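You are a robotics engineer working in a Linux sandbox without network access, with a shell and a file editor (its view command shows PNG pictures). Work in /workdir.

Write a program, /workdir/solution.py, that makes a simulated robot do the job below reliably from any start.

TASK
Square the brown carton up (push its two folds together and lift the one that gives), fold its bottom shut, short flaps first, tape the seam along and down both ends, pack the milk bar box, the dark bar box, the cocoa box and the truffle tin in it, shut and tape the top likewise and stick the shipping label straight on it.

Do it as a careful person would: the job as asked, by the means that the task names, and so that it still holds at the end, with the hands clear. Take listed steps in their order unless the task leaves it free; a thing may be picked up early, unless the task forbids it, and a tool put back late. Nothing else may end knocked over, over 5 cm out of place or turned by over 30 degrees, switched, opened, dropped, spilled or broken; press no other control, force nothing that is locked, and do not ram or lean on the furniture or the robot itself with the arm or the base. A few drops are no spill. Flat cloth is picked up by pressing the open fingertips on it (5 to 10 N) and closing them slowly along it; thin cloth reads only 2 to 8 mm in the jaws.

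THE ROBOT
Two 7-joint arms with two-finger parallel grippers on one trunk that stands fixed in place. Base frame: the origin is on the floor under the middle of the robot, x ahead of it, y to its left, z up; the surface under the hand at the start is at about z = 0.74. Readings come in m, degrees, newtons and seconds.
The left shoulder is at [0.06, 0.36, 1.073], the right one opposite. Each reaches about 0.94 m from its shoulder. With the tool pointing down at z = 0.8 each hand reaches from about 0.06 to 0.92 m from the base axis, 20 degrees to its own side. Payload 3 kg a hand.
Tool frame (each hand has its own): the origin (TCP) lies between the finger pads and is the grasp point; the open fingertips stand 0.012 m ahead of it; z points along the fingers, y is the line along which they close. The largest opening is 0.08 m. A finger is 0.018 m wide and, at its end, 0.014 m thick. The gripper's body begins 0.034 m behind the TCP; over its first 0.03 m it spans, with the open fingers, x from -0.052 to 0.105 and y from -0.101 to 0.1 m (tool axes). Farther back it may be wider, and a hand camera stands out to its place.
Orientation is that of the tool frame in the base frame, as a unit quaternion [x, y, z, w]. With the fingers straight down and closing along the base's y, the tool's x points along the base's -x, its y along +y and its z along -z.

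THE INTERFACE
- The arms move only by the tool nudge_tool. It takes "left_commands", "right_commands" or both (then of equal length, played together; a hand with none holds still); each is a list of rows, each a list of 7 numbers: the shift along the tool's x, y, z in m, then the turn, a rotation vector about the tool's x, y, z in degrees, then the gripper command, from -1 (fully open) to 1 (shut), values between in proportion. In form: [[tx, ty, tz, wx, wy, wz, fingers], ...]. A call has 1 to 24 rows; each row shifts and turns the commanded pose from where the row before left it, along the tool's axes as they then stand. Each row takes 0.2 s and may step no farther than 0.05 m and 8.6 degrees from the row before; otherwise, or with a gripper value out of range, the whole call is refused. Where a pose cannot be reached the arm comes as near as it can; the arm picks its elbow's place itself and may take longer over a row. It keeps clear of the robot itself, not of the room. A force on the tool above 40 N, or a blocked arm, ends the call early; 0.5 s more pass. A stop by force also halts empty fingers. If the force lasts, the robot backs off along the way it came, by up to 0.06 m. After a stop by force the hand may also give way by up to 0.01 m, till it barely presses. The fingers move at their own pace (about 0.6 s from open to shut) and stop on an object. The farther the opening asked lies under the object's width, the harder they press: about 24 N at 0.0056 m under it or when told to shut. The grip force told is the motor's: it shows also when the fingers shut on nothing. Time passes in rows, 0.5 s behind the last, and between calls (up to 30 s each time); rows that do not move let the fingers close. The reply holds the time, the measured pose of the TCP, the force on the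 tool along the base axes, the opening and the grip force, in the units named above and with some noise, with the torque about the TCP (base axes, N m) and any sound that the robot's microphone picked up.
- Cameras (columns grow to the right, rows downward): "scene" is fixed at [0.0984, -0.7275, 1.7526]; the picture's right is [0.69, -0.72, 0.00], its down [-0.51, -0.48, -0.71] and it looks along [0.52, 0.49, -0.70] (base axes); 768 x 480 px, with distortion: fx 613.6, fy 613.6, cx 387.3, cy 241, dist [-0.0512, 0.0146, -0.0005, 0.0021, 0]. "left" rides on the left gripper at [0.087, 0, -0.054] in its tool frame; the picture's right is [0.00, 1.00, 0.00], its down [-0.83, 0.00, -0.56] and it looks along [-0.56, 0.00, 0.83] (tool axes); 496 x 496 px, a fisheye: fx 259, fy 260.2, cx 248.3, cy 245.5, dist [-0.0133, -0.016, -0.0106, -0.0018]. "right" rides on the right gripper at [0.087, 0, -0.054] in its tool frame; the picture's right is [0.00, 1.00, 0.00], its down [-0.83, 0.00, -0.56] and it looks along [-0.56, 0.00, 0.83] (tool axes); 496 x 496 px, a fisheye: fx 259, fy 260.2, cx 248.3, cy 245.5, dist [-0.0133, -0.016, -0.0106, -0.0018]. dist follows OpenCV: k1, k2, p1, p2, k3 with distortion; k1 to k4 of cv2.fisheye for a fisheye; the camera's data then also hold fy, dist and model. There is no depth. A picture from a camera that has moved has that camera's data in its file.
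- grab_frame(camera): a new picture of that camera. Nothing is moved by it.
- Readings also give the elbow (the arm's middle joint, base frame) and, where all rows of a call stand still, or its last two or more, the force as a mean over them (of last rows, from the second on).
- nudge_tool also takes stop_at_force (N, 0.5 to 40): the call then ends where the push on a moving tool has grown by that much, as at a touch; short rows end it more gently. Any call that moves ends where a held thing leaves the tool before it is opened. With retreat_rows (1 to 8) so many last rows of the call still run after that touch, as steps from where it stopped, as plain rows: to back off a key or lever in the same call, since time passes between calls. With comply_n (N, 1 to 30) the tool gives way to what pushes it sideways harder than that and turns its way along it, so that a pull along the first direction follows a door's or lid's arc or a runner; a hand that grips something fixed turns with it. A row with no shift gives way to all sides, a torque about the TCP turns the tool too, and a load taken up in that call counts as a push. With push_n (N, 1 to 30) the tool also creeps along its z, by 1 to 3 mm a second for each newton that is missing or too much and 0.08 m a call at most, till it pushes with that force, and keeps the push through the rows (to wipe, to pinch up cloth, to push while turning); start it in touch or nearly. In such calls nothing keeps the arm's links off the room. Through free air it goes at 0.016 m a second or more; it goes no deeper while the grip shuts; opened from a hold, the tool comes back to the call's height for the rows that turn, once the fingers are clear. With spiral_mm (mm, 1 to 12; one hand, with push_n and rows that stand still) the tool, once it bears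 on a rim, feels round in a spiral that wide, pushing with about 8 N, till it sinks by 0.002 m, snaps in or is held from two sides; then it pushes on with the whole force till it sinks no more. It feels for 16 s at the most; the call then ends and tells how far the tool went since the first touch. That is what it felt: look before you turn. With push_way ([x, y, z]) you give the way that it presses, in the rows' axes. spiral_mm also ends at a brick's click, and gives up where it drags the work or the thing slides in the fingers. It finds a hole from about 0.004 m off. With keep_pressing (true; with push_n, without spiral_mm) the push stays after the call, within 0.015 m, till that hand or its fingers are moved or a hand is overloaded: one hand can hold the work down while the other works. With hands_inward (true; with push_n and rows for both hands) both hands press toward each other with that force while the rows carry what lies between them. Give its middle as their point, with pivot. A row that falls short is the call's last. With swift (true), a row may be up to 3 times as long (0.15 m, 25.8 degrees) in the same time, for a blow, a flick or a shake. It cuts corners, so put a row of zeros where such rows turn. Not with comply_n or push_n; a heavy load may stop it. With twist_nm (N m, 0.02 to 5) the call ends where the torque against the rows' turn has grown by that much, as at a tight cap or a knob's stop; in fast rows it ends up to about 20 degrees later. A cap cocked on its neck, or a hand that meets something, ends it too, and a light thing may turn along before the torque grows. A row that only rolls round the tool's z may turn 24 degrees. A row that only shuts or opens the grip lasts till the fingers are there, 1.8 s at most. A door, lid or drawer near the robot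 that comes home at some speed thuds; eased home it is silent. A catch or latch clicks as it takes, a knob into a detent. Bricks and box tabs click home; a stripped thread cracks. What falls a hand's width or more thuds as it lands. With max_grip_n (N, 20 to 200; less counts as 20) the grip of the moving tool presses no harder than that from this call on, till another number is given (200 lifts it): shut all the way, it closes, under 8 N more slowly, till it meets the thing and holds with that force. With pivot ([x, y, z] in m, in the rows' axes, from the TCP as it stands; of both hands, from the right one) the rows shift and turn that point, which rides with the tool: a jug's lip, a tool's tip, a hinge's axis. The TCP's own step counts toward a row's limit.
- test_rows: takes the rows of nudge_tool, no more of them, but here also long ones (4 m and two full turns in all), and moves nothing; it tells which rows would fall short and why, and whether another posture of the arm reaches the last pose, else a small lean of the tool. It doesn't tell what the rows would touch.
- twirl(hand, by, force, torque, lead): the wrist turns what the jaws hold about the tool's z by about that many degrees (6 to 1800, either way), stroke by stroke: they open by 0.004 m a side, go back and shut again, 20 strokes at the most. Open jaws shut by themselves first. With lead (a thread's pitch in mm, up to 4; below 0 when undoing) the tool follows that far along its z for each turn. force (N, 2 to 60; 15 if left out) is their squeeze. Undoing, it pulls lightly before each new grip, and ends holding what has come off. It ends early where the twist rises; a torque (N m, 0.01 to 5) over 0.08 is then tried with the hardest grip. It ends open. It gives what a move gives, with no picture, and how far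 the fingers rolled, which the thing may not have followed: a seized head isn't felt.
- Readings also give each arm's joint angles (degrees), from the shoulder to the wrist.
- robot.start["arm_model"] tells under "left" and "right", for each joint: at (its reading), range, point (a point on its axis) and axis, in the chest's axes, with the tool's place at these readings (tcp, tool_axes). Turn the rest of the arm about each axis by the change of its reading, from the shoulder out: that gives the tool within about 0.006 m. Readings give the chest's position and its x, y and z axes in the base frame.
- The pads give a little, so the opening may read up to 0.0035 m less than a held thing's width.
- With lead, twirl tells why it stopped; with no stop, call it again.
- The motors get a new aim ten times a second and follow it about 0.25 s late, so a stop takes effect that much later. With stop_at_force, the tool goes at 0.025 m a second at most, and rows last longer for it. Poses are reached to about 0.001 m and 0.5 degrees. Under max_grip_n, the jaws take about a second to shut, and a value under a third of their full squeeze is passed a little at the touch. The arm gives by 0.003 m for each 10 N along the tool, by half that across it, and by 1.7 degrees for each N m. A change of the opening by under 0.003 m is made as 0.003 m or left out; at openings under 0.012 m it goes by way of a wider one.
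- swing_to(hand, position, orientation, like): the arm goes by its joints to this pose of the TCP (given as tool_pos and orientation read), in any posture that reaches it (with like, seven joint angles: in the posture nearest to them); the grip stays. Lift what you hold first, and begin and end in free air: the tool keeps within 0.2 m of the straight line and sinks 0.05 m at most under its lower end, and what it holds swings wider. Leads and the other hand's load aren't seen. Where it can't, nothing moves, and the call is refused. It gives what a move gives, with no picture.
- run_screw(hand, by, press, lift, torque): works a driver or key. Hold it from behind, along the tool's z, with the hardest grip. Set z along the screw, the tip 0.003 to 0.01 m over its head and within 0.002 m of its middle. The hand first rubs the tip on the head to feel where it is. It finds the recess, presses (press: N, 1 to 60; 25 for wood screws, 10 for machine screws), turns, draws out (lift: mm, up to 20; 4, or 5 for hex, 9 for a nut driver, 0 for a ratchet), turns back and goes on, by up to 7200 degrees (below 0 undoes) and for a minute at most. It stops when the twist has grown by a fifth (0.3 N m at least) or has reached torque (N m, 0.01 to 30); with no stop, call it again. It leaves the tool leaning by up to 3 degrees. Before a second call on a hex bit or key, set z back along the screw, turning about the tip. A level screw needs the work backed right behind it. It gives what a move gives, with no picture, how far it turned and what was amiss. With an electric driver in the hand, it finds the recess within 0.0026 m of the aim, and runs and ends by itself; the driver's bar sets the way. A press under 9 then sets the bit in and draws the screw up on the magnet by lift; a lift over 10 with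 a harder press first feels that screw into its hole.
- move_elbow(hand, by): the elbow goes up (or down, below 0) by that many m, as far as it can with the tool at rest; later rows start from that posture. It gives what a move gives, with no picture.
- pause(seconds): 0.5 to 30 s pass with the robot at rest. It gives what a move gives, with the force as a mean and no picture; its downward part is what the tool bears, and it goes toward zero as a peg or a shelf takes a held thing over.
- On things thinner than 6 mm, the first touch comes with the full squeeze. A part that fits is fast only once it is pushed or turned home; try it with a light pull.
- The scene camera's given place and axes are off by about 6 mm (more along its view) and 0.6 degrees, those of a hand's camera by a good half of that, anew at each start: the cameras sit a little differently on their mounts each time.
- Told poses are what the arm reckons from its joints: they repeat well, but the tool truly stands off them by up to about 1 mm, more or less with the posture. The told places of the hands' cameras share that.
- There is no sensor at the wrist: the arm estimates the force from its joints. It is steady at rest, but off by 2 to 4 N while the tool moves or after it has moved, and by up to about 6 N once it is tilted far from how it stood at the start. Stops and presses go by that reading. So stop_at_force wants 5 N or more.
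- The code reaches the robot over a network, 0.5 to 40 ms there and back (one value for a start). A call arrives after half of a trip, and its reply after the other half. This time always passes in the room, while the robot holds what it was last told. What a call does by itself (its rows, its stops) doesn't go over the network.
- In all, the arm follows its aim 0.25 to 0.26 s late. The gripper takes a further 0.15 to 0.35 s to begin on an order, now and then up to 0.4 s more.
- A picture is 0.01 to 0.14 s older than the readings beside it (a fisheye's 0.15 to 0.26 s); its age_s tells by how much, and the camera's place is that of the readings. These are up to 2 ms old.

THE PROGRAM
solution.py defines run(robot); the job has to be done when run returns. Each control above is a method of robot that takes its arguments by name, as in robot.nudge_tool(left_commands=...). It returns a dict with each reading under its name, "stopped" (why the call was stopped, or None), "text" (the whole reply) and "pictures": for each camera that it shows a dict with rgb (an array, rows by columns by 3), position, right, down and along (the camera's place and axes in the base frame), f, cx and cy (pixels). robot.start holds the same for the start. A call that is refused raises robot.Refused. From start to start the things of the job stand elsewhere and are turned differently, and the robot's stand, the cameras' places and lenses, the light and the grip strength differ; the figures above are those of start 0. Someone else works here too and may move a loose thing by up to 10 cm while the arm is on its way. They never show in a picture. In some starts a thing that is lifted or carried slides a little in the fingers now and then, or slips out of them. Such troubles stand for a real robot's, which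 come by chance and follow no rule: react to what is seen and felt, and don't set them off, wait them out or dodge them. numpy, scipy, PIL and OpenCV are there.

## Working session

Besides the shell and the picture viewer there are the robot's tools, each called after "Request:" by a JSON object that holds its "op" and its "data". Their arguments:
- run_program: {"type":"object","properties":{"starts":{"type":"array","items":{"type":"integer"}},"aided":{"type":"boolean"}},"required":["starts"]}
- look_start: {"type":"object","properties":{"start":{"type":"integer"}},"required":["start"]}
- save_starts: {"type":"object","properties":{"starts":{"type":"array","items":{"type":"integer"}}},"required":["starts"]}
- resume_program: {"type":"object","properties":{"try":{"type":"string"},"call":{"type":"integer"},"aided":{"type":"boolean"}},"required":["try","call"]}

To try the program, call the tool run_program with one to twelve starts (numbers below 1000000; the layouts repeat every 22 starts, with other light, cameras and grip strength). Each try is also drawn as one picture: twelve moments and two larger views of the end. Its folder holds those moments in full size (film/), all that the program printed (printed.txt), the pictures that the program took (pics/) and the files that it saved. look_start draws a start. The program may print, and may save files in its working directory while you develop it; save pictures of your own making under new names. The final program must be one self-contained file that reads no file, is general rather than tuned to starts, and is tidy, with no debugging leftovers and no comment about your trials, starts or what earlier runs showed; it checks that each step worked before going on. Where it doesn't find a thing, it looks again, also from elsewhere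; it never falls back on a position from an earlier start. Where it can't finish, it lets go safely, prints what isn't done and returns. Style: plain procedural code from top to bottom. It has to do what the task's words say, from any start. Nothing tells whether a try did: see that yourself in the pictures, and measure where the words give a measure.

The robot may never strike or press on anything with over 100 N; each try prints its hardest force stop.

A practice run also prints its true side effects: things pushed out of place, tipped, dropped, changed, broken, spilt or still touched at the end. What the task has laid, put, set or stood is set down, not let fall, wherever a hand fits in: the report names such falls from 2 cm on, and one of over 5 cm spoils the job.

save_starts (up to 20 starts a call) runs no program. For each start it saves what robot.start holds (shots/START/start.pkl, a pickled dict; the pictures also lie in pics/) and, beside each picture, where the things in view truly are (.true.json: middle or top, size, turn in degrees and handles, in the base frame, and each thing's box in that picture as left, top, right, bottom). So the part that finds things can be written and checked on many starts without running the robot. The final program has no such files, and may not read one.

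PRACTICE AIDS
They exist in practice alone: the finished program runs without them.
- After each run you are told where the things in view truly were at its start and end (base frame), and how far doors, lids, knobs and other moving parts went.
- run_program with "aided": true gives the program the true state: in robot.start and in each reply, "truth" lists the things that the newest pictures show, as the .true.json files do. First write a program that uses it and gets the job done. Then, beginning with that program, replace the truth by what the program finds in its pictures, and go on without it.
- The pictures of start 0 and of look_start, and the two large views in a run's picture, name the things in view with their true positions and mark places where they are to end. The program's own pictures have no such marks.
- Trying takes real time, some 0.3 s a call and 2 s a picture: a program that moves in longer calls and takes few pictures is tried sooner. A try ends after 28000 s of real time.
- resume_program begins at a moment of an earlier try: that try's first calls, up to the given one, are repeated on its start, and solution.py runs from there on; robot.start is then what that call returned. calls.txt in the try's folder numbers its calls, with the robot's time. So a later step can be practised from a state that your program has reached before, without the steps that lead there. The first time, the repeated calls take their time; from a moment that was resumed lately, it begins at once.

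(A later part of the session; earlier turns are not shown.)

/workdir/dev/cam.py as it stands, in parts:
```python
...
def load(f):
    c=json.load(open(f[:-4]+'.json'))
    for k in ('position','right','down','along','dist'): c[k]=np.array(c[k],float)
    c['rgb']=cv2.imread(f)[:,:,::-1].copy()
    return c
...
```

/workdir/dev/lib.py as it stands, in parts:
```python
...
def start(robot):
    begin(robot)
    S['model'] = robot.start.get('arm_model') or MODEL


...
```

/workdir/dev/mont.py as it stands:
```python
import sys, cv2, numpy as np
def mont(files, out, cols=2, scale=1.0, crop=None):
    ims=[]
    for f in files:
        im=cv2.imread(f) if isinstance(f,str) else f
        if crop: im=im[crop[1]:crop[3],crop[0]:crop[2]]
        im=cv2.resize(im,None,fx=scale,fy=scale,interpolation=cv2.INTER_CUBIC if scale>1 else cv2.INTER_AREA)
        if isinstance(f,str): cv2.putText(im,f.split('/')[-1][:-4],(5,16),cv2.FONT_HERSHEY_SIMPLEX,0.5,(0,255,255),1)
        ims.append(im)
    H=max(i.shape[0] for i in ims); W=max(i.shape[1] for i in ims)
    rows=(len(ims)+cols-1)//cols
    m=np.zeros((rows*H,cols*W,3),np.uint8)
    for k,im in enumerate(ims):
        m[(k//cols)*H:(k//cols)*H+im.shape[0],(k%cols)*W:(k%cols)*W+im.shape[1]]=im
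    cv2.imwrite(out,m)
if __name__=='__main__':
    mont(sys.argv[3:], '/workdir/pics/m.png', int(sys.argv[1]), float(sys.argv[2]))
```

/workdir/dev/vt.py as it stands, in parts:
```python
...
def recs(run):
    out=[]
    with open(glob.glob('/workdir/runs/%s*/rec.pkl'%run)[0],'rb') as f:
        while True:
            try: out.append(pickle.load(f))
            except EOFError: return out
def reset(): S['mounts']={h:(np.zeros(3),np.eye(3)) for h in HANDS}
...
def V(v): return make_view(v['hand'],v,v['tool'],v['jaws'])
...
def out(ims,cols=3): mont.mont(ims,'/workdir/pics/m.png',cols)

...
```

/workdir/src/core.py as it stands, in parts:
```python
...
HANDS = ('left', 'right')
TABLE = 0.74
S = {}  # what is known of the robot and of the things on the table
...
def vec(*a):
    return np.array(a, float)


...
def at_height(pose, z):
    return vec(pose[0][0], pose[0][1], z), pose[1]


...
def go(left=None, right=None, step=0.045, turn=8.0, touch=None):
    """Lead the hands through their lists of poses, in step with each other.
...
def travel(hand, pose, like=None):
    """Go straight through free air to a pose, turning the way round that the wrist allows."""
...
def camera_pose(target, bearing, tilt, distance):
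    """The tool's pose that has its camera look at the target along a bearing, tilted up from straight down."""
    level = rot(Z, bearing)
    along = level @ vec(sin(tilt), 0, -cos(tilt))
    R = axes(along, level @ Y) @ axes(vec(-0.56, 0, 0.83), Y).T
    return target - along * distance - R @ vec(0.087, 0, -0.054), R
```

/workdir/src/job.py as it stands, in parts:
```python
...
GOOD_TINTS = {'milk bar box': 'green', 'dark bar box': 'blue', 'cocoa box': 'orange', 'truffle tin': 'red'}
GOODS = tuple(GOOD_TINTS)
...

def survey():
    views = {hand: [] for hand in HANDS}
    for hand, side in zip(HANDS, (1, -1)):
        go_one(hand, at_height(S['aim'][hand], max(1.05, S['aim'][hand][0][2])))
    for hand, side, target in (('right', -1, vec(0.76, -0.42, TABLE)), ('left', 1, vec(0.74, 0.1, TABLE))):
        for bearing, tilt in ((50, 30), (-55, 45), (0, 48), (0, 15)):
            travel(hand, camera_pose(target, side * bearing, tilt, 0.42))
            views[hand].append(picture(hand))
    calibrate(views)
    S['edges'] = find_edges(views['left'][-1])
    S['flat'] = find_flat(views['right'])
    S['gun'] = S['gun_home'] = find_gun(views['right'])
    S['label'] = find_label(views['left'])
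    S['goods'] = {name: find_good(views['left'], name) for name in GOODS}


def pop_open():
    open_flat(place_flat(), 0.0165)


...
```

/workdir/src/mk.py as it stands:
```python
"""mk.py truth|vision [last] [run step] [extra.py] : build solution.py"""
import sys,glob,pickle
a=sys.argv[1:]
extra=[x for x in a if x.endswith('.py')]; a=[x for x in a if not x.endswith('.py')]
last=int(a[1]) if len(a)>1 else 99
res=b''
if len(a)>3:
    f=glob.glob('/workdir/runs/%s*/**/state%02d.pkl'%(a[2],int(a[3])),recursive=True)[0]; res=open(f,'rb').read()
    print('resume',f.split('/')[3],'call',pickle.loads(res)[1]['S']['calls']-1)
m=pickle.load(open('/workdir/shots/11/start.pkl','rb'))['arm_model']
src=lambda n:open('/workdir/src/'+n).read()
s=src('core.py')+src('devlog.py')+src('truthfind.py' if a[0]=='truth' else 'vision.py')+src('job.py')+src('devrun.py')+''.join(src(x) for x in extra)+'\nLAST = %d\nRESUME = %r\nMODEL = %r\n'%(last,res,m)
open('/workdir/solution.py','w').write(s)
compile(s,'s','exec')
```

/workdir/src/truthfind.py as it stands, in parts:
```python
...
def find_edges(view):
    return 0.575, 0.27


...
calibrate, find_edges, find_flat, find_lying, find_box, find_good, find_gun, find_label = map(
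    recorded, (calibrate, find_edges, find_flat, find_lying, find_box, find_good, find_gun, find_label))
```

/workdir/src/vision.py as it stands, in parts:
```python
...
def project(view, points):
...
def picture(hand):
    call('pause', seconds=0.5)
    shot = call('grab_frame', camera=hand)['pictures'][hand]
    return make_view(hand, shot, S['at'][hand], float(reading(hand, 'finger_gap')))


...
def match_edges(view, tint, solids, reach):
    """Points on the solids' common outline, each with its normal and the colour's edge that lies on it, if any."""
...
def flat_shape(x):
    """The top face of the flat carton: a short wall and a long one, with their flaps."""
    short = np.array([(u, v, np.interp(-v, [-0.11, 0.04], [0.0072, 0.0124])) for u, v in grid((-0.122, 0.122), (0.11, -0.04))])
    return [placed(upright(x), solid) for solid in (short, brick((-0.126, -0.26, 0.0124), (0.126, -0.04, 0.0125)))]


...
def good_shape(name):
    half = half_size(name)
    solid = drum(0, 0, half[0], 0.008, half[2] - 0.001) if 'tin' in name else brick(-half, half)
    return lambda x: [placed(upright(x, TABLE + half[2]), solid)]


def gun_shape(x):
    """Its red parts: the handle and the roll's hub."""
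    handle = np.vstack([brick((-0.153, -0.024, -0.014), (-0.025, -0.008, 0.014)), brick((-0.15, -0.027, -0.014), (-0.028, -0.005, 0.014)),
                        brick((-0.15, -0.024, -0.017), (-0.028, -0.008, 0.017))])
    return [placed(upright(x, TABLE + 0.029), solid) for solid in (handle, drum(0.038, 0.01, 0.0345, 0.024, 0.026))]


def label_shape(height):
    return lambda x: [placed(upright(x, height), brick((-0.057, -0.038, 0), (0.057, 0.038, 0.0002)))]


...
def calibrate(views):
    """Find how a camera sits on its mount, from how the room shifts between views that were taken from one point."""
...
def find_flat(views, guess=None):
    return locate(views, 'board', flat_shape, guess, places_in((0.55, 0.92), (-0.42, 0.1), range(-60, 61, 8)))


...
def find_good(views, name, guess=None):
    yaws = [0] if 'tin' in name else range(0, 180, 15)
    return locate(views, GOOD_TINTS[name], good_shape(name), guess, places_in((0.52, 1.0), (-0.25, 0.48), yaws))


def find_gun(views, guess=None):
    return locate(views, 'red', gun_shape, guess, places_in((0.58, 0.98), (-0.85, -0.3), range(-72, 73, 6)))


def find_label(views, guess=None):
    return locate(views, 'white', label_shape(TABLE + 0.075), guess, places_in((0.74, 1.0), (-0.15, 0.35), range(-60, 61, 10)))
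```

View /workdir/start0/pics/000_scene.png

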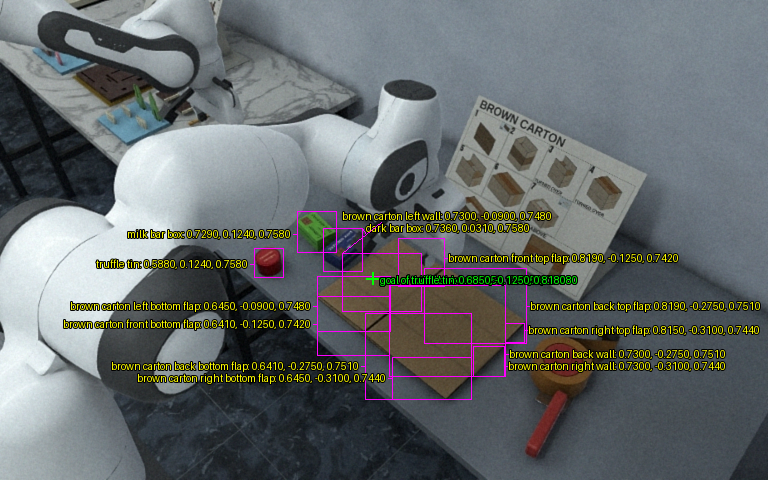

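```bash
cd /workdir; python3 - <<'E'
import re
s=open('src/job.py').read()
a=s.index('def survey():'); b=s.index('def pop_open():')
s=s[:a]+'''def survey():
    views = {hand: [] for hand in HANDS}
    go(**{hand: [at_height(S['aim'][hand], 1.08)] for hand in HANDS})
    for hand, point, side in (('right', vec(0.62, -0.42, 1.13), -1), ('left', vec(0.62, 0.12, 1.13), 1)):
        for bearing, tilt in ((0, 12), (60, 30), (0, 42), (-60, 30)):
            travel(hand, camera_pose(point, side * bearing, tilt, 0))
            views[hand].append(picture(hand))
        travel(hand, camera_pose(point + side * 0.06 * Y, 0, 34, 0))
    calibrate(views)
    S['edges'] = find_edges(views['left'])
    S['flat'] = find_flat(views['right'] + views['left'])
    S['gun'] = S['gun_home'] = find_gun(views['right'])
    S['label'] = find_label(views['left'])
    S['goods'] = {name: find_good(views['left'], name) for name in GOODS}


'''+s[b:]
open('src/job.py','w').write(s)
E
python3 src/mk.py truth 1; for s in 0 5 13; do python3 src/dry.py $s; done; python3 - <<'E'
import pickle
for s in range(20):
    st=pickle.load(open('/workdir/shots/%d/start.pkl'%s,'rb')); print(s,st['left_tool_pos'],st['right_tool_pos'],st['chest position'])
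E
```

```text
#0 === step 0 survey t=0
#19 STALE milk bar box
#19 STALE dark bar box
#19 STALE cocoa box
#19 STALE truffle tin
cpu 0.07446169853210449
#0 === step 0 survey t=0
#19 STALE milk bar box
#19 STALE dark bar box
#19 STALE cocoa box
#19 STALE truffle tin
cpu 0.07389307022094727
#0 === step 0 survey t=0
#19 STALE milk bar box
#19 STALE dark bar box
#19 STALE cocoa box
#19 STALE truffle tin
cpu 0.0738523006439209
0 [0.6232, 0.3, 1.0273] [0.6192, -0.2576, 1.0568] [0.0001, -0.0001, 1.0731]
1 [0.5225, 0.2616, 1.0372] [0.5166, -0.1813, 0.9769] [-0.0001, -0.0, 1.0729]
2 [0.4505, 0.3153, 1.0475] [0.5478, -0.1484, 1.0289] [-0.0, 0.0002, 1.0728]
3 [0.6275, 0.1709, 1.0383] [0.6246, -0.2399, 1.0537] [-0.0001, -0.0001, 1.073]
4 [0.5099, 0.3294, 1.0547] [0.6633, -0.2125, 1.0244] [0.0001, -0.0001, 1.073]
5 [0.5703, 0.1887, 1.02] [0.5614, -0.304, 1.0811] [0.0, -0.0002, 1.0729]
6 [0.4967, 0.2595, 1.082] [0.6381, -0.2154, 0.991] [-0.0001, 0.0001, 1.0729]
7 [0.4502, 0.3097, 1.0722] [0.6519, -0.1483, 1.0544] [0.0001, -0.0001, 1.073]
8 [0.5005, 0.1771, 1.0389] [0.5506, -0.2423, 1.0786] [-0.0, -0.0, 1.0729]
9 [0.5792, 0.2688, 1.0217] [0.5155, -0.1961, 1.0564] [-0.0, -0.0, 1.073]
10 [0.5651, 0.1356, 1.053] [0.5617, -0.3288, 1.077] [-0.0, -0.0001, 1.073]
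11 [0.5265, 0.1509, 0.9871] [0.5814, -0.3491, 0.9868] [-0.0001, 0.0001, 1.0733]
12 [0.6134, 0.3188, 1.0529] [0.5162, -0.142, 1.0631] [0.0, -0.0002, 1.0729]
13 [0.5242, 0.1968, 1.0826] [0.5892, -0.2165, 0.9933] [0.0001, 0.0001, 1.0732]
14 [0.6447, 0.2554, 0.9821] [0.4733, -0.2639, 1.0351] [-0.0001, 0.0001, 1.0731]
15 [0.5085, 0.1116, 1.0303] [0.5199, -0.3097, 1.069] [0.0003, 0.0001, 1.0729]
16 [0.4659, 0.7177, 0.9855] [0.4774, -0.2027, 1.0811] [0.0001, 0.0001, 1.0731]
17 [0.5895, 0.2497, 1.0511] [0.5536, -0.2326, 1.0067] [0.0001, 0.0, 1.0731]
18 [0.5458, 0.2301, 1.0177] [0.5781, -0.191, 0.9994] [0.0, 0.0002, 1.0731]
19 [0.5617, 0.1994, 1.074] [0.5385, -0.2539, 1.0375] [-0.0001, -0.0001, 1.073]
```

Request:
{"op": "run_program", "data": {"starts": [0,1,5,16,8,2], "aided": true}}

```text
start 0: the program ran to its end; ended at 23 s after 19 calls; force stops 0; side effects: none; picture: runs/067_start0/film.png
truly, at the start (base frame, m): milk bar box middle [0.729, 0.124, 0.758], turned 82.0 degrees; brown carton inside top [0.685, -0.125, 0.818], turned -90.0 degrees; dark bar box middle [0.736, 0.031, 0.758], turned -175.0 degrees; cocoa box middle [0.746, 0.288, 0.758], turned -2.0 degrees; truffle tin middle [0.588, 0.124, 0.758], turned 180.0 degrees; shipping label middle [0.88, 0.1, 0.815], turned -90.0 degrees; brown carton back bottom flap middle [0.641, -0.275, 0.751], turned to 0.0 degrees (shut 90.0, open 0.0); brown carton right bottom flap middle [0.645, -0.31, 0.744], turned to -0.0 degrees (shut 90.0, open 0.0); brown carton back wall middle [0.73, -0.275, 0.751], turned to 178.0 degrees (shut 90.0, open 0.0); brown carton right wall middle [0.73, -0.31, 0.744], turned to 2.0 degrees (shut 90.0, open 0.0); brown carton front bottom flap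 middle [0.641, -0.125, 0.742], turned to 0.0 degrees (shut 90.0, open 0.0); brown carton left bottom flap middle [0.645, -0.09, 0.748], turned to 0.0 degrees (shut 90.0, open 0.0); brown carton back top flap middle [0.819, -0.275, 0.751], turned to 0.0 degrees (shut 90.0, open 0.0); brown carton left wall middle [0.73, -0.09, 0.748], turned to 2.0 degrees (shut 90.0, open 0.0); brown carton right top flap middle [0.815, -0.31, 0.744], turned to -0.0 degrees (shut 90.0, open 0.0); brown carton front top flap middle [0.819, -0.125, 0.742], turned to 0.0 degrees (shut 90.0, open 0.0)
truly, at the end (base frame, m): brown carton middle [0.73, -0.125, 0.742], turned -90.0 degrees; milk bar box middle [0.729, 0.124, 0.758], turned 82.0 degrees; brown carton inside top [0.685, -0.125, 0.818], turned -90.0 degrees; dark bar box middle [0.736, 0.031, 0.758], turned -175.0 degrees; cocoa box middle [0.746, 0.288, 0.758], turned -2.0 degrees; truffle tin middle [0.588, 0.124, 0.758], turned 180.0 degrees; shipping label middle [0.88, 0.1, 0.815], turned -90.0 degrees; red tape gun middle [0.764, -0.516, 0.769], turned 10.0 degrees; label feeder middle [0.906, 0.1, 0.777], turned -90.0 degrees; brown carton right wall middle [0.73, -0.31, 0.744], turned to 2.0 degrees (shut 90.0, open 0.0); brown carton right bottom flap middle [0.645, -0.31, 0.744], turned to -0.0 degrees (shut 90.0, open 0.0); brown carton back wall middle [0.73, -0.275, 0.751], turned to 178.0 degrees (shut 90.0, open 0.0); brown carton right top flap middle [0.815, -0.31, 0.744], turned to -0.0 degrees (shut 90.0, open 0.0); brown carton back bottom flap middle [0.641, -0.275, 0.751], turned to 0.0 degrees (shut 90.0, open 0.0); brown carton back top flap middle [0.819, -0.275, 0.751], turned to 0.0 degrees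 (shut 90.0, open 0.0); brown carton left wall middle [0.73, -0.09, 0.748], turned to 2.0 degrees (shut 90.0, open 0.0)
truly, parts that move: brown carton back bottom flap turns from 90 (shut) to 0 (open) degrees: 0 at the start, 0 to 0 on the way, 0 at the end; brown carton right bottom flap turns from 90 (shut) to 0 (open) degrees: -0 at the start, -0 to -0 on the way, -0 at the end; brown carton back wall turns from 90 (shut) to 0 (open) degrees: 178 at the start, 178 to 178 on the way, 178 at the end; brown carton right wall turns from 90 (shut) to 0 (open) degrees: 2 at the start, 2 to 2 on the way, 2 at the end; brown carton front bottom flap turns from 90 (shut) to 0 (open) degrees: 0 at the start, 0 to 0 on the way, 0 at the end; brown carton left bottom flap turns from 90 (shut) to 0 (open) degrees: 0 at the start, 0 to 0 on the way, 0 at the end; brown carton back top flap turns from 90 (shut) to 0 (open) degrees: 0 at the start, 0 to 0 on the way, 0 at the end; brown carton left wall turns from 90 (shut) to 0 (open) degrees: 2 at the start, 2 to 2 on the way, 2 at the end
#0 === step 0 survey t=0

start 1: the program ran to its end; ended at 25 s after 19 calls; force stops 0; side effects: none; picture: runs/067_start1/film.png
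truly, at the start (base frame, m): brown carton middle [0.734, -0.224, 0.742], turned -109.0 degrees; milk bar box middle [0.628, 0.01, 0.758], turned 97.0 degrees; brown carton inside top [0.691, -0.209, 0.818], turned -109.0 degrees; dark bar box middle [0.613, 0.116, 0.758], turned 171.0 degrees; cocoa box middle [0.632, 0.203, 0.758], turned -17.0 degrees; truffle tin middle [0.75, 0.242, 0.758], turned -70.0 degrees; shipping label middle [0.832, 0.075, 0.815], turned -92.0 degrees; brown carton front bottom flap middle [0.65, -0.194, 0.742], turned to 0.0 degrees (shut 90.0, open 0.0); brown carton left bottom flap middle [0.665, -0.163, 0.748], turned to 0.0 degrees (shut 90.0, open 0.0); brown carton back bottom flap middle [0.6, -0.336, 0.751], turned to 0.0 degrees (shut 90.0, open 0.0); brown carton right bottom flap middle [0.592, -0.37, 0.744], turned to -0.0 degrees (shut 90.0, open 0.0); brown carton left wall middle [0.745, -0.191, 0.748], turned to 2.0 degrees (shut 90.0, open 0.0); brown carton back wall middle [0.684, -0.365, 0.751], turned to 178.0 degrees (shut 90.0, open 0.0); brown carton right wall middle [0.672, -0.399, 0.744], turned to 2.0 degrees (shut 90.0, open 0.0); brown carton left top flap middle [0.825, -0.219, 0.748], turned to 0.0 degrees (shut 90.0, open 0.0); brown carton front top flap middle [0.817, -0.253, 0.742], turned to 0.0 degrees (shut 90.0, open 0.0)
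truly, at the end (base frame, m): milk bar box middle [0.628, 0.01, 0.758], turned 97.0 degrees; brown carton inside top [0.691, -0.209, 0.818], turned -109.0 degrees; dark bar box middle [0.613, 0.116, 0.758], turned 171.0 degrees; cocoa box middle [0.632, 0.203, 0.758], turned -17.0 degrees; truffle tin middle [0.75, 0.242, 0.758], turned -70.0 degrees; shipping label middle [0.832, 0.075, 0.815], turned -92.0 degrees; brown carton right top flap middle [0.752, -0.427, 0.744], turned to -0.0 degrees (shut 90.0, open 0.0); red tape gun middle [0.791, -0.601, 0.769], turned 31.0 degrees; brown carton back top flap middle [0.767, -0.395, 0.751], turned to 0.0 degrees (shut 90.0, open 0.0); brown carton right wall middle [0.672, -0.399, 0.744], turned to 2.0 degrees (shut 90.0, open 0.0); brown carton back wall middle [0.684, -0.365, 0.751], turned to 178.0 degrees (shut 90.0, open 0.0); label feeder middle [0.858, 0.074, 0.777], turned -92.0 degrees; brown carton right bottom flap middle [0.592, -0.37, 0.744], turned to -0.0 degrees (shut 90.0, open 0.0); brown carton back bottom flap middle [0.6, -0.336, 0.751], turned to 0.0 degrees (shut 90.0, open 0.0); brown carton front top flap middle [0.817, -0.253, 0.742], turned to 0.0 degrees (shut 90.0, open 0.0); brown carton left top flap middle [0.825, -0.219, 0.748], turned to 0.0 degrees (shut 90.0, open 0.0)
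truly, parts that move: brown carton front bottom flap turns from 90 (shut) to 0 (open) degrees: 0 at the start, 0 to 0 on the way, 0 at the end; brown carton left bottom flap turns from 90 (shut) to 0 (open) degrees: 0 at the start, 0 to 0 on the way, 0 at the end; brown carton back bottom flap turns from 90 (shut) to 0 (open) degrees: 0 at the start, 0 to 0 on the way, 0 at the end; brown carton right bottom flap turns from 90 (shut) to 0 (open) degrees: -0 at the start, -0 to -0 on the way, -0 at the end; brown carton left wall turns from 90 (shut) to 0 (open) degrees: 2 at the start, 2 to 2 on the way, 2 at the end; brown carton back wall turns from 90 (shut) to 0 (open) degrees: 178 at the start, 178 to 178 on the way, 178 at the end; brown carton right wall turns from 90 (shut) to 0 (open) degrees: 2 at the start, 2 to 2 on the way, 2 at the end; brown carton left top flap turns from 90 (shut) to 0 (open) degrees: 0 at the start, 0 to 0 on the way, 0 at the end
#0 === step 0 survey t=0
#19 STALE brown carton left wall

start 5: the program ran to its end; ended at 24 s after 19 calls; force stops 0; side effects: none; picture: runs/067_start5/film.png
truly, at the start (base frame, m): milk bar box middle [0.627, 0.061, 0.758], turned -120.0 degrees; brown carton inside top [0.685, -0.225, 0.818], turned -90.0 degrees; dark bar box middle [0.715, -0.069, 0.758], turned 175.0 degrees; cocoa box middle [0.748, 0.184, 0.758], turned 120.0 degrees; truffle tin middle [0.601, 0.168, 0.758], turned -159.0 degrees; shipping label middle [0.88, 0.0, 0.815], turned -90.0 degrees; brown carton back bottom flap middle [0.641, -0.375, 0.751], turned to 0.0 degrees (shut 90.0, open 0.0); brown carton front bottom flap middle [0.641, -0.225, 0.742], turned to 0.0 degrees (shut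 90.0, open 0.0); brown carton left bottom flap middle [0.645, -0.19, 0.748], turned to 0.0 degrees (shut 90.0, open 0.0); brown carton back wall middle [0.73, -0.375, 0.751], turned to 178.0 degrees (shut 90.0, open 0.0); brown carton left wall middle [0.73, -0.19, 0.748], turned to 2.0 degrees (shut 90.0, open 0.0); brown carton back top flap middle [0.819, -0.375, 0.751], turned to 0.0 degrees (shut 90.0, open 0.0); brown carton front top flap middle [0.819, -0.225, 0.742], turned to 0.0 degrees (shut 90.0, open 0.0); brown carton left top flap middle [0.815, -0.19, 0.748], turned to 0.0 degrees (shut 90.0, open 0.0)
truly, at the end (base frame, m): milk bar box middle [0.627, 0.061, 0.758], turned -120.0 degrees; brown carton inside top [0.685, -0.225, 0.818], turned -90.0 degrees; dark bar box middle [0.715, -0.069, 0.758], turned 175.0 degrees; cocoa box middle [0.748, 0.184, 0.758], turned 120.0 degrees; truffle tin middle [0.601, 0.168, 0.758], turned -159.0 degrees; shipping label middle [0.88, 0.0, 0.815], turned -90.0 degrees; red tape gun middle [0.764, -0.616, 0.769], turned 10.0 degrees; brown carton back wall middle [0.73, -0.375, 0.751], turned to 178.0 degrees (shut 90.0, open 0.0); brown carton back bottom flap middle [0.641, -0.375, 0.751], turned to 0.0 degrees (shut 90.0, open 0.0); brown carton back top flap middle [0.819, -0.375, 0.751], turned to 0.0 degrees (shut 90.0, open 0.0); label feeder middle [0.906, 0.0, 0.777], turned -90.0 degrees; brown carton front bottom flap middle [0.641, -0.225, 0.742], turned to 0.0 degrees (shut 90.0, open 0.0); brown carton front top flap middle [0.819, -0.225, 0.742], turned to 0.0 degrees (shut 90.0, open 0.0); brown carton left wall middle [0.73, -0.19, 0.748], turned to 2.0 degrees (shut 90.0, open 0.0);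 brown carton left bottom flap middle [0.645, -0.19, 0.748], turned to 0.0 degrees (shut 90.0, open 0.0)
truly, parts that move: brown carton back bottom flap turns from 90 (shut) to 0 (open) degrees: 0 at the start, 0 to 0 on the way, 0 at the end; brown carton front bottom flap turns from 90 (shut) to 0 (open) degrees: 0 at the start, 0 to 0 on the way, 0 at the end; brown carton left bottom flap turns from 90 (shut) to 0 (open) degrees: 0 at the start, 0 to 0 on the way, 0 at the end; brown carton back wall turns from 90 (shut) to 0 (open) degrees: 178 at the start, 178 to 178 on the way, 178 at the end; brown carton left wall turns from 90 (shut) to 0 (open) degrees: 2 at the start, 2 to 2 on the way, 2 at the end; brown carton back top flap turns from 90 (shut) to 0 (open) degrees: 0 at the start, 0 to 0 on the way, 0 at the end; brown carton front top flap turns from 90 (shut) to 0 (open) degrees: 0 at the start, 0 to 0 on the way, 0 at the end; brown carton left top flap turns from 90 (shut) to 0 (open) degrees: 0 at the start, 0 to 0 on the way, 0 at the end
#0 === step 0 survey t=0

start 16: the program ran to its end; ended at 26 s after 19 calls; force stops 0; side effects: none; picture: runs/067_start16/film.png
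truly, at the start (base frame, m): brown carton middle [0.667, -0.185, 0.742], turned -88.0 degrees; milk bar box middle [0.634, 0.059, 0.758], turned 135.0 degrees; brown carton inside top [0.623, -0.187, 0.818], turned -88.0 degrees; dark bar box middle [0.764, 0.0, 0.758], turned -165.0 degrees; cocoa box middle [0.858, 0.211, 0.758], turned -155.0 degrees; truffle tin middle [0.712, 0.261, 0.758], turned 69.0 degrees; shipping label middle [0.904, 0.036, 0.815], turned -104.0 degrees; chocolate fence middle [0.67, 0.78, 0.762], turned -90.0 degrees; chocolate fence middle [0.62, 0.87, 0.762], turned -90.0 degrees; upper tree half middle [0.72, 0.78, 0.794], turned -90.0 degrees; small slotted board middle [0.67, 0.83, 0.746], turned -90.0 degrees; chocolate fence middle [0.67, 0.87, 0.762], turned -90.0 degrees; brown carton left bottom flap middle [0.581, -0.153, 0.748], turned to 0.0 degrees (shut 90.0, open 0.0); brown carton front bottom flap middle [0.579, -0.189, 0.742], turned to 0.0 degrees (shut 90.0, open 0.0); lower tree half middle [0.72, 0.87, 0.787], turned -90.0 degrees; brown carton back bottom flap middle [0.585, -0.338, 0.751], turned to 0.0 degrees (shut 90.0, open 0.0)
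truly, at the end (base frame, m): brown carton middle [0.667, -0.185, 0.742], turned -88.0 degrees; milk bar box middle [0.634, 0.059, 0.758], turned 135.0 degrees; brown carton inside top [0.623, -0.187, 0.818], turned -88.0 degrees; dark bar box middle [0.764, 0.0, 0.758], turned -165.0 degrees; cocoa box middle [0.858, 0.211, 0.758], turned -155.0 degrees; truffle tin middle [0.712, 0.261, 0.758], turned 69.0 degrees; shipping label middle [0.904, 0.036, 0.815], turned -104.0 degrees; red tape gun middle [0.783, -0.597, 0.769], turned 21.0 degrees; brown carton right wall middle [0.675, -0.37, 0.744], turned to 2.0 degrees (shut 90.0, open 0.0); brown carton right top flap middle [0.76, -0.366, 0.744], turned to -0.0 degrees (shut 90.0, open 0.0); brown carton back wall middle [0.674, -0.334, 0.751], turned to 178.0 degrees (shut 90.0, open 0.0); brown carton back top flap middle [0.763, -0.331, 0.751], turned to 0.0 degrees (shut 90.0, open 0.0); brown carton right bottom flap middle [0.59, -0.373, 0.744], turned to -0.0 degrees (shut 90.0, open 0.0); brown carton back bottom flap middle [0.585, -0.338, 0.751], turned to 0.0 degrees (shut 90.0, open 0.0); label feeder middle [0.929, 0.03, 0.777], turned -104.0 degrees
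truly, parts that move: brown carton left bottom flap turns from 90 (shut) to 0 (open) degrees: 0 at the start, 0 to 0 on the way, 0 at the end; brown carton front bottom flap turns from 90 (shut) to 0 (open) degrees: 0 at the start, 0 to 0 on the way, 0 at the end; brown carton back bottom flap turns from 90 (shut) to 0 (open) degrees: 0 at the start, 0 to 0 on the way, 0 at the end; brown carton left wall turns from 90 (shut) to 0 (open) degrees: 2 at the start, 2 to 2 on the way, 2 at the end; brown carton right bottom flap turns from 90 (shut) to 0 (open) degrees: -0 at the start, -0 to -0 on the way, -0 at the end; brown carton back wall turns from 90 (shut) to 0 (open) degrees: 178 at the start, 178 to 178 on the way, 178 at the end; brown carton right wall turns from 90 (shut) to 0 (open) degrees: 2 at the start, 2 to 2 on the way, 2 at the end; brown carton right top flap turns from 90 (shut) to 0 (open) degrees: -0 at the start, -0 to -0 on the way, -0 at the end
#0 === step 0 survey t=0

start 8: the program ran to its end; ended at 28 s after 19 calls; force stops 0; side effects: none; picture: runs/067_start8/film.png
truly, at the start (base frame, m): brown carton middle [0.664, -0.25, 0.742], turned -61.0 degrees; milk bar box middle [0.599, 0.072, 0.758], turned -100.0 degrees; brown carton inside top [0.625, -0.271, 0.818], turned -61.0 degrees; dark bar box middle [0.808, 0.117, 0.758], turned 159.0 degrees; cocoa box middle [0.691, 0.033, 0.758], turned -112.0 degrees; truffle tin middle [0.793, -0.021, 0.758], turned -18.0 degrees; shipping label middle [0.91, -0.05, 0.815], turned -101.0 degrees; brown carton left bottom flap middle [0.572, -0.26, 0.748], turned to 0.0 degrees (shut 90.0, open 0.0); brown carton front bottom flap middle [0.586, -0.293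, 0.742], turned to 0.0 degrees (shut 90.0, open 0.0); brown carton left wall middle [0.647, -0.219, 0.748], turned to 2.0 degrees (shut 90.0, open 0.0); brown carton left top flap middle [0.721, -0.178, 0.748], turned to 0.0 degrees (shut 90.0, open 0.0); brown carton front top flap middle [0.741, -0.206, 0.742], turned to 0.0 degrees (shut 90.0, open 0.0); brown carton back bottom flap middle [0.659, -0.424, 0.751], turned to 0.0 degrees (shut 90.0, open 0.0); brown carton back wall middle [0.737, -0.381, 0.751], turned to 178.0 degrees (shut 90.0, open 0.0); brown carton right bottom flap middle [0.68, -0.453, 0.744], turned to -0.0 degrees (shut 90.0, open 0.0); brown carton right wall middle [0.754, -0.411, 0.744], turned to 2.0 degrees (shut 90.0, open 0.0)
truly, at the end (base frame, m): brown carton middle [0.664, -0.25, 0.742], turned -61.0 degrees; milk bar box middle [0.599, 0.072, 0.758], turned -100.0 degrees; brown carton inside top [0.625, -0.271, 0.818], turned -61.0 degrees; dark bar box middle [0.808, 0.117, 0.758], turned 159.0 degrees; cocoa box middle [0.691, 0.033, 0.758], turned -112.0 degrees; truffle tin middle [0.793, -0.021, 0.758], turned -18.0 degrees; shipping label middle [0.91, -0.05, 0.815], turned -101.0 degrees; brown carton back bottom flap middle [0.659, -0.424, 0.751], turned to 0.0 degrees (shut 90.0, open 0.0); brown carton right bottom flap middle [0.68, -0.453, 0.744], turned to -0.0 degrees (shut 90.0, open 0.0); brown carton back wall middle [0.737, -0.381, 0.751], turned to 178.0 degrees (shut 90.0, open 0.0); brown carton right wall middle [0.754, -0.411, 0.744], turned to 2.0 degrees (shut 90.0, open 0.0); brown carton back top flap middle [0.814, -0.337, 0.751], turned to 0.0 degrees (shut 90.0, open 0.0); red tape gun middle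 [0.735, -0.699, 0.769], turned 15.0 degrees; brown carton front bottom flap middle [0.586, -0.293, 0.742], turned to 0.0 degrees (shut 90.0, open 0.0); brown carton left bottom flap middle [0.572, -0.26, 0.748], turned to 0.0 degrees (shut 90.0, open 0.0); brown carton left wall middle [0.647, -0.219, 0.748], turned to 2.0 degrees (shut 90.0, open 0.0)
truly, parts that move: brown carton left bottom flap turns from 90 (shut) to 0 (open) degrees: 0 at the start, 0 to 0 on the way, 0 at the end; brown carton front bottom flap turns from 90 (shut) to 0 (open) degrees: 0 at the start, 0 to 0 on the way, 0 at the end; brown carton left wall turns from 90 (shut) to 0 (open) degrees: 2 at the start, 2 to 2 on the way, 2 at the end; brown carton left top flap turns from 90 (shut) to 0 (open) degrees: 0 at the start, 0 to 0 on the way, 0 at the end; brown carton front top flap turns from 90 (shut) to 0 (open) degrees: 0 at the start, 0 to 0 on the way, 0 at the end; brown carton back bottom flap turns from 90 (shut) to 0 (open) degrees: 0 at the start, 0 to 0 on the way, 0 at the end; brown carton back wall turns from 90 (shut) to 0 (open) degrees: 178 at the start, 178 to 178 on the way, 178 at the end; brown carton right bottom flap turns from 90 (shut) to 0 (open) degrees: -0 at the start, -0 to -0 on the way, -0 at the end
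#0 === step 0 survey t=0

start 2: the program ran to its end; ended at 26 s after 19 calls; force stops 0; side effects: none; picture: runs/067_start2/film.png
truly, at the start (base frame, m): brown carton middle [0.699, -0.081, 0.742], turned -69.0 degrees; milk bar box middle [0.671, 0.136, 0.758], turned 91.0 degrees; brown carton inside top [0.657, -0.097, 0.818], turned -69.0 degrees; dark bar box middle [0.771, 0.092, 0.758], turned 7.0 degrees; cocoa box middle [0.789, 0.193, 0.758], turned 140.0 degrees; truffle tin middle [0.657, 0.298, 0.758], turned 135.0 degrees; shipping label middle [0.915, 0.199, 0.815], turned -74.0 degrees; brown carton left bottom flap middle [0.607, -0.079, 0.748], turned to 0.0 degrees (shut 90.0, open 0.0); brown carton front bottom flap middle [0.616, -0.113, 0.742], turned to 0.0 degrees (shut 90.0, open 0.0); brown carton back bottom flap middle [0.67, -0.253, 0.751], turned to 0.0 degrees (shut 90.0, open 0.0); brown carton left wall middle [0.686, -0.048, 0.748], turned to 2.0 degrees (shut 90.0, open 0.0); brown carton back wall middle [0.753, -0.221, 0.751], turned to 178.0 degrees (shut 90.0, open 0.0); brown carton left top flap middle [0.765, -0.018, 0.748], turned to 0.0 degrees (shut 90.0, open 0.0); brown carton front top flap middle [0.782, -0.049, 0.742], turned to 0.0 degrees (shut 90.0, open 0.0); brown carton back top flap middle [0.836, -0.189, 0.751], turned to 0.0 degrees (shut 90.0, open 0.0)
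truly, at the end (base frame, m): brown carton middle [0.699, -0.081, 0.742], turned -69.0 degrees; milk bar box middle [0.671, 0.136, 0.758], turned 91.0 degrees; brown carton inside top [0.657, -0.097, 0.818], turned -69.0 degrees; dark bar box middle [0.771, 0.092, 0.758], turned 7.0 degrees; cocoa box middle [0.789, 0.193, 0.758], turned 140.0 degrees; truffle tin middle [0.657, 0.298, 0.758], turned 135.0 degrees; shipping label middle [0.915, 0.199, 0.815], turned -74.0 degrees; red tape gun middle [0.824, -0.531, 0.769], turned 11.0 degrees; label feeder middle [0.94, 0.206, 0.777], turned -74.0 degrees; brown carton left top flap middle [0.765, -0.018, 0.748], turned to 0.0 degrees (shut 90.0, open 0.0); brown carton back bottom flap middle [0.67, -0.253, 0.751], turned to 0.0 degrees (shut 90.0, open 0.0); brown carton left wall middle [0.686, -0.048, 0.748], turned to 2.0 degrees (shut 90.0, open 0.0); brown carton front top flap middle [0.782, -0.049, 0.742], turned to 0.0 degrees (shut 90.0, open 0.0); brown carton back wall middle [0.753, -0.221, 0.751], turned to 178.0 degrees (shut 90.0, open 0.0); brown carton left bottom flap middle [0.607, -0.079, 0.748], turned to 0.0 degrees (shut 90.0, open 0.0)
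truly, parts that move: brown carton left bottom flap turns from 90 (shut) to 0 (open) degrees: 0 at the start, 0 to 0 on the way, 0 at the end; brown carton front bottom flap turns from 90 (shut) to 0 (open) degrees: 0 at the start, 0 to 0 on the way, 0 at the end; brown carton back bottom flap turns from 90 (shut) to 0 (open) degrees: 0 at the start, 0 to 0 on the way, 0 at the end; brown carton left wall turns from 90 (shut) to 0 (open) degrees: 2 at the start, 2 to 2 on the way, 2 at the end; brown carton back wall turns from 90 (shut) to 0 (open) degrees: 178 at the start, 178 to 178 on the way, 178 at the end; brown carton left top flap turns from 90 (shut) to 0 (open) degrees: 0 at the start, 0 to 0 on the way, 0 at the end; brown carton front top flap turns from 90 (shut) to 0 (open) degrees: 0 at the start, 0 to 0 on the way, 0 at the end; brown carton back top flap turns from 90 (shut) to 0 (open) degrees: 0 at the start, 0 to 0 on the way, 0 at the end
#0 === step 0 survey t=0
```

```bash
cd /workdir; cat > /tmp/t5.py <<'E'
exec(open('/workdir/dev/vt.py').read())
log=lambda *a:print(*a)
K=vec(1e3,1e3,1)
def err(x,t,name=''):
    if x is None: return 'None'
    e=(x-t)*K; e[2]=0 if 'tin' in name else (e[2]+90)%180-90
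    return '%5.1f %5.1f %4.1f q%.2f'%(*e,S['support'])
for run in sys.argv[1:]:
    R=recs(run); reset(); print('==',run)
    views={h:[V(v) for v in R[0]['args'][0][h]] for h in HANDS}
    rows={}
    for cal in (0,1):
        if cal:
            t=time.time()
            for h in HANDS: calibrate(views[h])
            print('%.1fs'%(time.time()-t))
        for r in R[2:]:
            f=r['f']; name=r['args'][1] if f=='find_good' else f
            if f=='find_flat':
                for h in HANDS: rows.setdefault(name+h,[]).append(err(find_flat(views[h]),r['result']))
            elif f=='find_gun': rows.setdefault(name,[]).append(err(find_gun(views['right']),r['result']))
            elif f=='find_label': rows.setdefault(name,[]).append(err(find_label(views['left']),r['result']))
            else: rows.setdefault(name,[]).append(err(find_good(views['left'],name),r['result'],name))
    for k,v in rows.items(): print('%-16s'%k,' | '.join(v))
ims=[np.clip(v['rgb']*120,0,255).astype(np.uint8)[:,:,::-1] for h in HANDS for v in views[h]]
out([cv2.resize(i,(372,372),interpolation=cv2.INTER_AREA) for i in ims],4)
E
python3 /tmp/t5.py 067_start0 067_start5 067_start2 067_start8
```

```text
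== 067_start0
mount left [ 0.347 -1.181  0.483  0.116  0.331  0.236] [np.int64(300), np.int64(107), np.int64(252)] 0.22179772413428572
mount right [-1.394 -0.934 -3.615 -0.306 -0.262  0.569] [np.int64(220), np.int64(79), np.int64(352)] 0.2772047300738104
0.4s
find_flatleft      1.5   0.3  0.7 q0.78 |  -0.1   2.7  0.4 q0.93
find_flatright    -2.3   1.4  0.5 q0.76 |   2.0  -0.3 -0.1 q0.93
find_gun          -1.7   1.9  0.4 q0.83 |  -1.8  -1.1 -0.1 q0.93
find_label         3.0  -0.0  0.2 q0.80 |  -0.5   2.1  0.1 q1.00
milk bar box       3.5  -0.7  0.4 q0.80 |   0.9   1.7  0.2 q1.00
dark bar box       4.4  -1.1  1.2 q0.58 |   1.7   1.9  1.7 q0.67
cocoa box          2.7  -1.2  0.9 q0.89 |   0.8   0.9  0.6 q0.98
truffle tin        3.2  -0.7  0.0 q0.86 |   1.8   1.4  0.0 q1.00
== 067_start5
mount left [-4.013  4.28  -7.057  0.016 -0.169  0.08 ] [np.int64(286), np.int64(110), np.int64(274)] 0.17731014998471697
mount right [-0.667  2.693  0.446 -0.171  0.167 -0.516] [np.int64(210), np.int64(65), np.int64(321)] 0.14000046076514544
0.4s
find_flatleft      3.7   7.4  0.2 q0.80 |   2.6  -1.6  1.0 q0.79
find_flatright    -3.7   1.0  0.0 q0.79 |  -2.1   1.9  0.4 q0.93
find_gun          -4.2   0.2  0.4 q0.93 |   0.6  -1.1  0.8 q0.99
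find_label         3.6   6.7  0.1 q0.78 |   6.8   0.1 -0.1 q0.97
milk bar box       1.3   6.7  0.1 q0.48 |   3.1   0.6  1.5 q0.84
dark bar box       4.2   7.0  0.2 q0.80 |   4.7  -0.9  0.3 q1.00
cocoa box          3.5   6.6 -0.3 q0.68 |   4.5   2.9 -0.1 q1.00
truffle tin        0.9   5.5  0.0 q0.54 |   1.8   2.6  0.0 q1.00
== 067_start2
mount left [-0.468 -0.367  3.799  0.127  0.627 -0.129] [np.int64(272), np.int64(112), np.int64(243)] 0.4659745115548342
mount right [ 2.549 -2.138  1.23  -0.239 -0.173 -0.102] [np.int64(198), np.int64(67), np.int64(325)] 0.23213061065483392
0.4s
find_flatleft     -3.7  -1.5 -0.5 q0.79 |  -1.8   3.1 -0.1 q0.75
find_flatright    -1.1  -3.2  0.5 q0.74 |  -2.1  -2.7  0.6 q0.66
find_gun          -2.0  -0.5  0.4 q0.90 |  -3.3   0.7  0.3 q0.88
find_label       None | None
milk bar box      -0.1  -1.7 -0.7 q0.85 |   0.1   0.2 -0.5 q0.93
dark bar box      -0.9  -3.5 -0.5 q0.74 |  -2.4  -0.2 -0.1 q0.88
cocoa box         -1.4  -3.7 -0.3 q0.82 |  -3.2  -0.8 -0.7 q0.89
truffle tin       -0.2  -3.2  0.0 q0.93 |  -1.4  -2.4  0.0 q0.96
== 067_start8
mount left [ 0.913 -2.629 -4.489 -0.425  0.092  0.912] [np.int64(284), np.int64(102), np.int64(275)] 0.4423733437160814
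mount right [-0.805 -4.032  3.743  0.111 -0.013  0.36 ] [np.int64(216), np.int64(56), np.int64(287)] 0.23662355668866425
0.5s
find_flatleft      1.3   3.8 -0.1 q0.79 |  -3.5   5.9 -1.3 q0.84
find_flatright     0.2  -1.2  0.9 q0.77 |  -2.8  -0.2  0.4 q0.68
find_gun           3.3  -1.9  0.6 q0.94 |  -1.7   3.0  0.2 q0.92
find_label        -2.6   2.6  0.5 q0.58 |  -2.6   2.3 -0.3 q0.78
milk bar box       0.5  -1.1  0.4 q0.58 |   0.1   2.6 -0.4 q0.77
dark bar box      -1.6   1.1  1.8 q0.61 |  -0.2   2.4  0.6 q0.84
cocoa box          4.8  -2.0  0.2 q0.54 |   0.8   1.8  0.0 q0.64
truffle tin       -2.6   2.6  0.0 q0.62 |  -3.1   3.1  0.0 q0.71
```

View /workdir/pics/m.png

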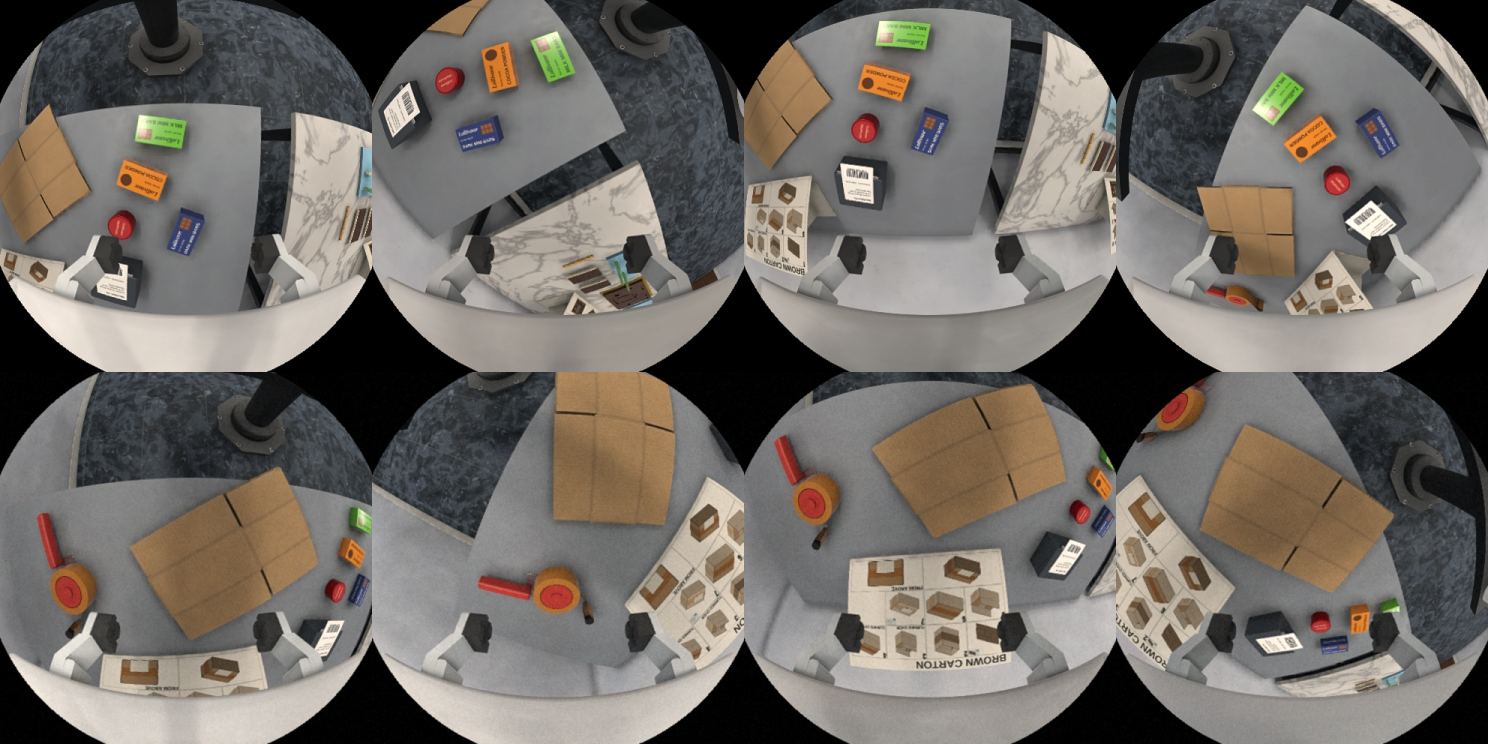

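```bash
cd /workdir; cat > /tmp/t6.py <<'E'
exec(open('/workdir/dev/vt.py').read())
log=lambda *a:None
K=vec(1e3,1e3,1e3,57.3,57.3,57.3)
def things(R):
    th=[]
    for r in R[2:]:
        f=r['f']
        if f=='find_flat': th.append(('board',flat_shape(r['result'])))
        elif f=='find_gun': th.append(('red',gun_shape(r['result'])))
        elif f=='find_label': th.append(('white',label_shape(TABLE+.075)(r['result'])))
        else: th.append((GOOD_TINTS[r['args'][1]],good_shape(r['args'][1])(r['result'])))
    return th
def setm(h,m): S['mounts'][h]=m[:3],Rotation.from_rotvec(m[3:6]).as_matrix()
def truefit(views,th,lens=False):
    h=views[0]['hand']; m=np.zeros(9); f0,c0=views[0]['focus'].copy(),views[0]['centre'].copy()
    def app(m):
        setm(h,m)
        for v in views: v['focus']=f0*(1+m[6]*lens); v['centre']=c0+m[7:9]*260*lens
    def res(m):
        app(m); return np.concatenate([((project(v,mix@np.vstack(s))-t)*n).sum(1) for v,s,(mix,n,t,_) in M]+[m[6:]*1])
    for reach in (10,5,3,3):
        app(m); M=[(v,s,match_edges(v,t,s,reach)) for v in views for t,s in th]
        m=least_squares(res,m,x_scale=0.003,loss='cauchy',f_scale=reach/5).x
    r=res(m); app(np.r_[m[:6],0,0,0]); return m,np.median(np.abs(r)),len(r)
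if __name__=='__main__':
  res={}
  for run in sys.argv[1:]:
    R=recs(run); reset(); print('==',run); th=things(R)
    for h in HANDS:
        views=[V(v) for v in R[0]['args'][0][h]]
        calibrate(views); m=S['mounts'][h]; print(h[0],'calib',(np.r_[m[0],Rotation.from_matrix(m[1]).as_rotvec()]*K).round(2))
        m,r,n=truefit(views,th); print('  true ',(m[:6]*K).round(2),'%.2f'%r,n); res[run,h]=m[:6]
        m,r,n=truefit(views,th,True); print('  lens ',(m[:6]*K).round(2),(m[6:]*[100,260,260]).round(2),'%.2f'%r,n)
  pickle.dump(res,open('/tmp/mounts.pkl','wb'))
E
python3 /tmp/t6.py 067_start0 067_start5 067_start2 067_start8 067_start1 067_start16; python3 - <<'E'
import json,glob
for s in (0,5,2):
    d=json.load(open(glob.glob('/workdir/shots/%d/pics/*left.json'%s)[0])); print({k:v for k,v in d.items() if k not in('position','right','down','along')})
E
```

```text
== 067_start0
l calib [ 0.35 -1.18  0.48  0.12  0.33  0.24]
  true  [-1.35 -2.77 -1.44 -0.1   0.34  0.39] 0.54 1412
  lens  [-2.06 -2.63  1.86  0.37  0.86  0.46] [-0.69  1.78 -1.9 ] 0.55 1412
r calib [-1.39 -0.93 -3.61 -0.31 -0.26  0.57]
  true  [ 0.48  1.16 -4.83 -0.07 -0.31  0.25] 0.65 1161
  lens  [ -3.13  -0.3  -11.5   -1.     0.74   0.36] [1.41 2.5  3.11] 0.61 1160
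== 067_start5
l calib [-4.01  4.28 -7.06  0.02 -0.17  0.08]
  true  [-3.56 -0.95 -2.08 -0.11 -0.48  0.33] 0.57 1232
  lens  [-3.91 -0.3  -1.83  0.38 -0.66  0.41] [-0.1  -1.05 -1.74] 0.54 1230
r calib [-0.67  2.69  0.45 -0.17  0.17 -0.52]
  true  [ 1.13  2.11  3.24 -0.14 -0.19 -0.37] 0.55 1230
  lens  [ 1.02  1.74  3.76 -0.21  0.42 -0.32] [-0.09  2.56  0.08] 0.54 1232
== 067_start2
l calib [-0.47 -0.37  3.8   0.13  0.63 -0.13]
  true  [ 1.1   2.39 -1.38  0.11  0.44 -0.25] 0.59 1435
  lens  [ 0.33  2.31  1.29  1.1   0.18 -0.28] [-0.58 -1.6  -4.25] 0.55 1438
r calib [ 2.55 -2.14  1.23 -0.24 -0.17 -0.1 ]
  true  [ 2.03 -2.73 -5.13 -0.57  0.03 -0.31] 0.57 1024
  lens  [ 1.74 -2.48 -3.88 -1.29 -0.02 -0.22] [-0.19 -0.32  3.28] 0.55 1023
== 067_start8
l calib [ 0.91 -2.63 -4.49 -0.43  0.09  0.91]
  true  [ 0.79 -0.97 -6.09 -0.4  -0.02  0.41] 0.57 1030
  lens  [ 1.91  1.52 -2.51 -1.22 -2.6   0.38] [ -0.99 -10.66   5.32] 0.67 1042
r calib [-0.81 -4.03  3.74  0.11 -0.01  0.36]
  true  [ 1.66 -1.56 -1.05  0.19 -0.13  0.3 ] 0.45 1238
  lens  [ 2.01 -1.36  1.6   0.04 -0.24  0.31] [-0.48 -0.16  0.81] 0.41 1242
== 067_start1
l calib [-0.51 -3.78  0.37 -0.49  0.24 -0.05]
  true  [-0.77 -6.35  2.26 -0.49  0.02  0.09] 0.63 1276
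  lens  [-0.88 -6.97  3.16 -0.75  0.39  0.13] [-0.21  1.54  0.69] 0.62 1277
r calib [ 1.35 -0.77  3.05  0.35 -0.68  0.12]
  true  [-0.68 -0.15  3.38  0.39 -0.45  0.28] 0.60 1128
  lens  [-0.75 -1.16  4.56  0.4   0.28  0.32] [-0.24  3.07 -0.6 ] 0.58 1125
== 067_start16
l calib [ 0.19 -1.27  2.81 -0.65  0.16  0.11]
  true  [ 0.89  1.47  0.58 -0.32  0.51 -0.45] 0.56 1205
  lens  [ 1.28  1.85  1.38 -0.7   0.77 -0.46] [-0.14  1.3   1.8 ] 0.54 1206
r calib [-5.99 -5.35 -1.1  -0.25  0.21 -0.78]
  true  [-8.33 -8.4  -1.01 -0.38  0.14  0.1 ] 0.65 1230
  lens  [-10.09  -9.31  -3.49  -0.68   0.87   0.17] [0.51 2.13 0.83] 0.64 1232
{'f': 259.0, 'cx': 248.3, 'cy': 245.5, 'fy': 260.2, 'dist': [-0.0133, -0.016, -0.0106, -0.0018], 'model': 'fisheye', 'age_s': 0.187}
{'f': 259.0, 'cx': 248.3, 'cy': 245.5, 'fy': 260.2, 'dist': [-0.0133, -0.016, -0.0106, -0.0018], 'model': 'fisheye', 'age_s': 0.236}
{'f': 259.0, 'cx': 248.3, 'cy': 245.5, 'fy': 260.2, 'dist': [-0.0133, -0.016, -0.0106, -0.0018], 'model': 'fisheye', 'age_s': 0.224}
```

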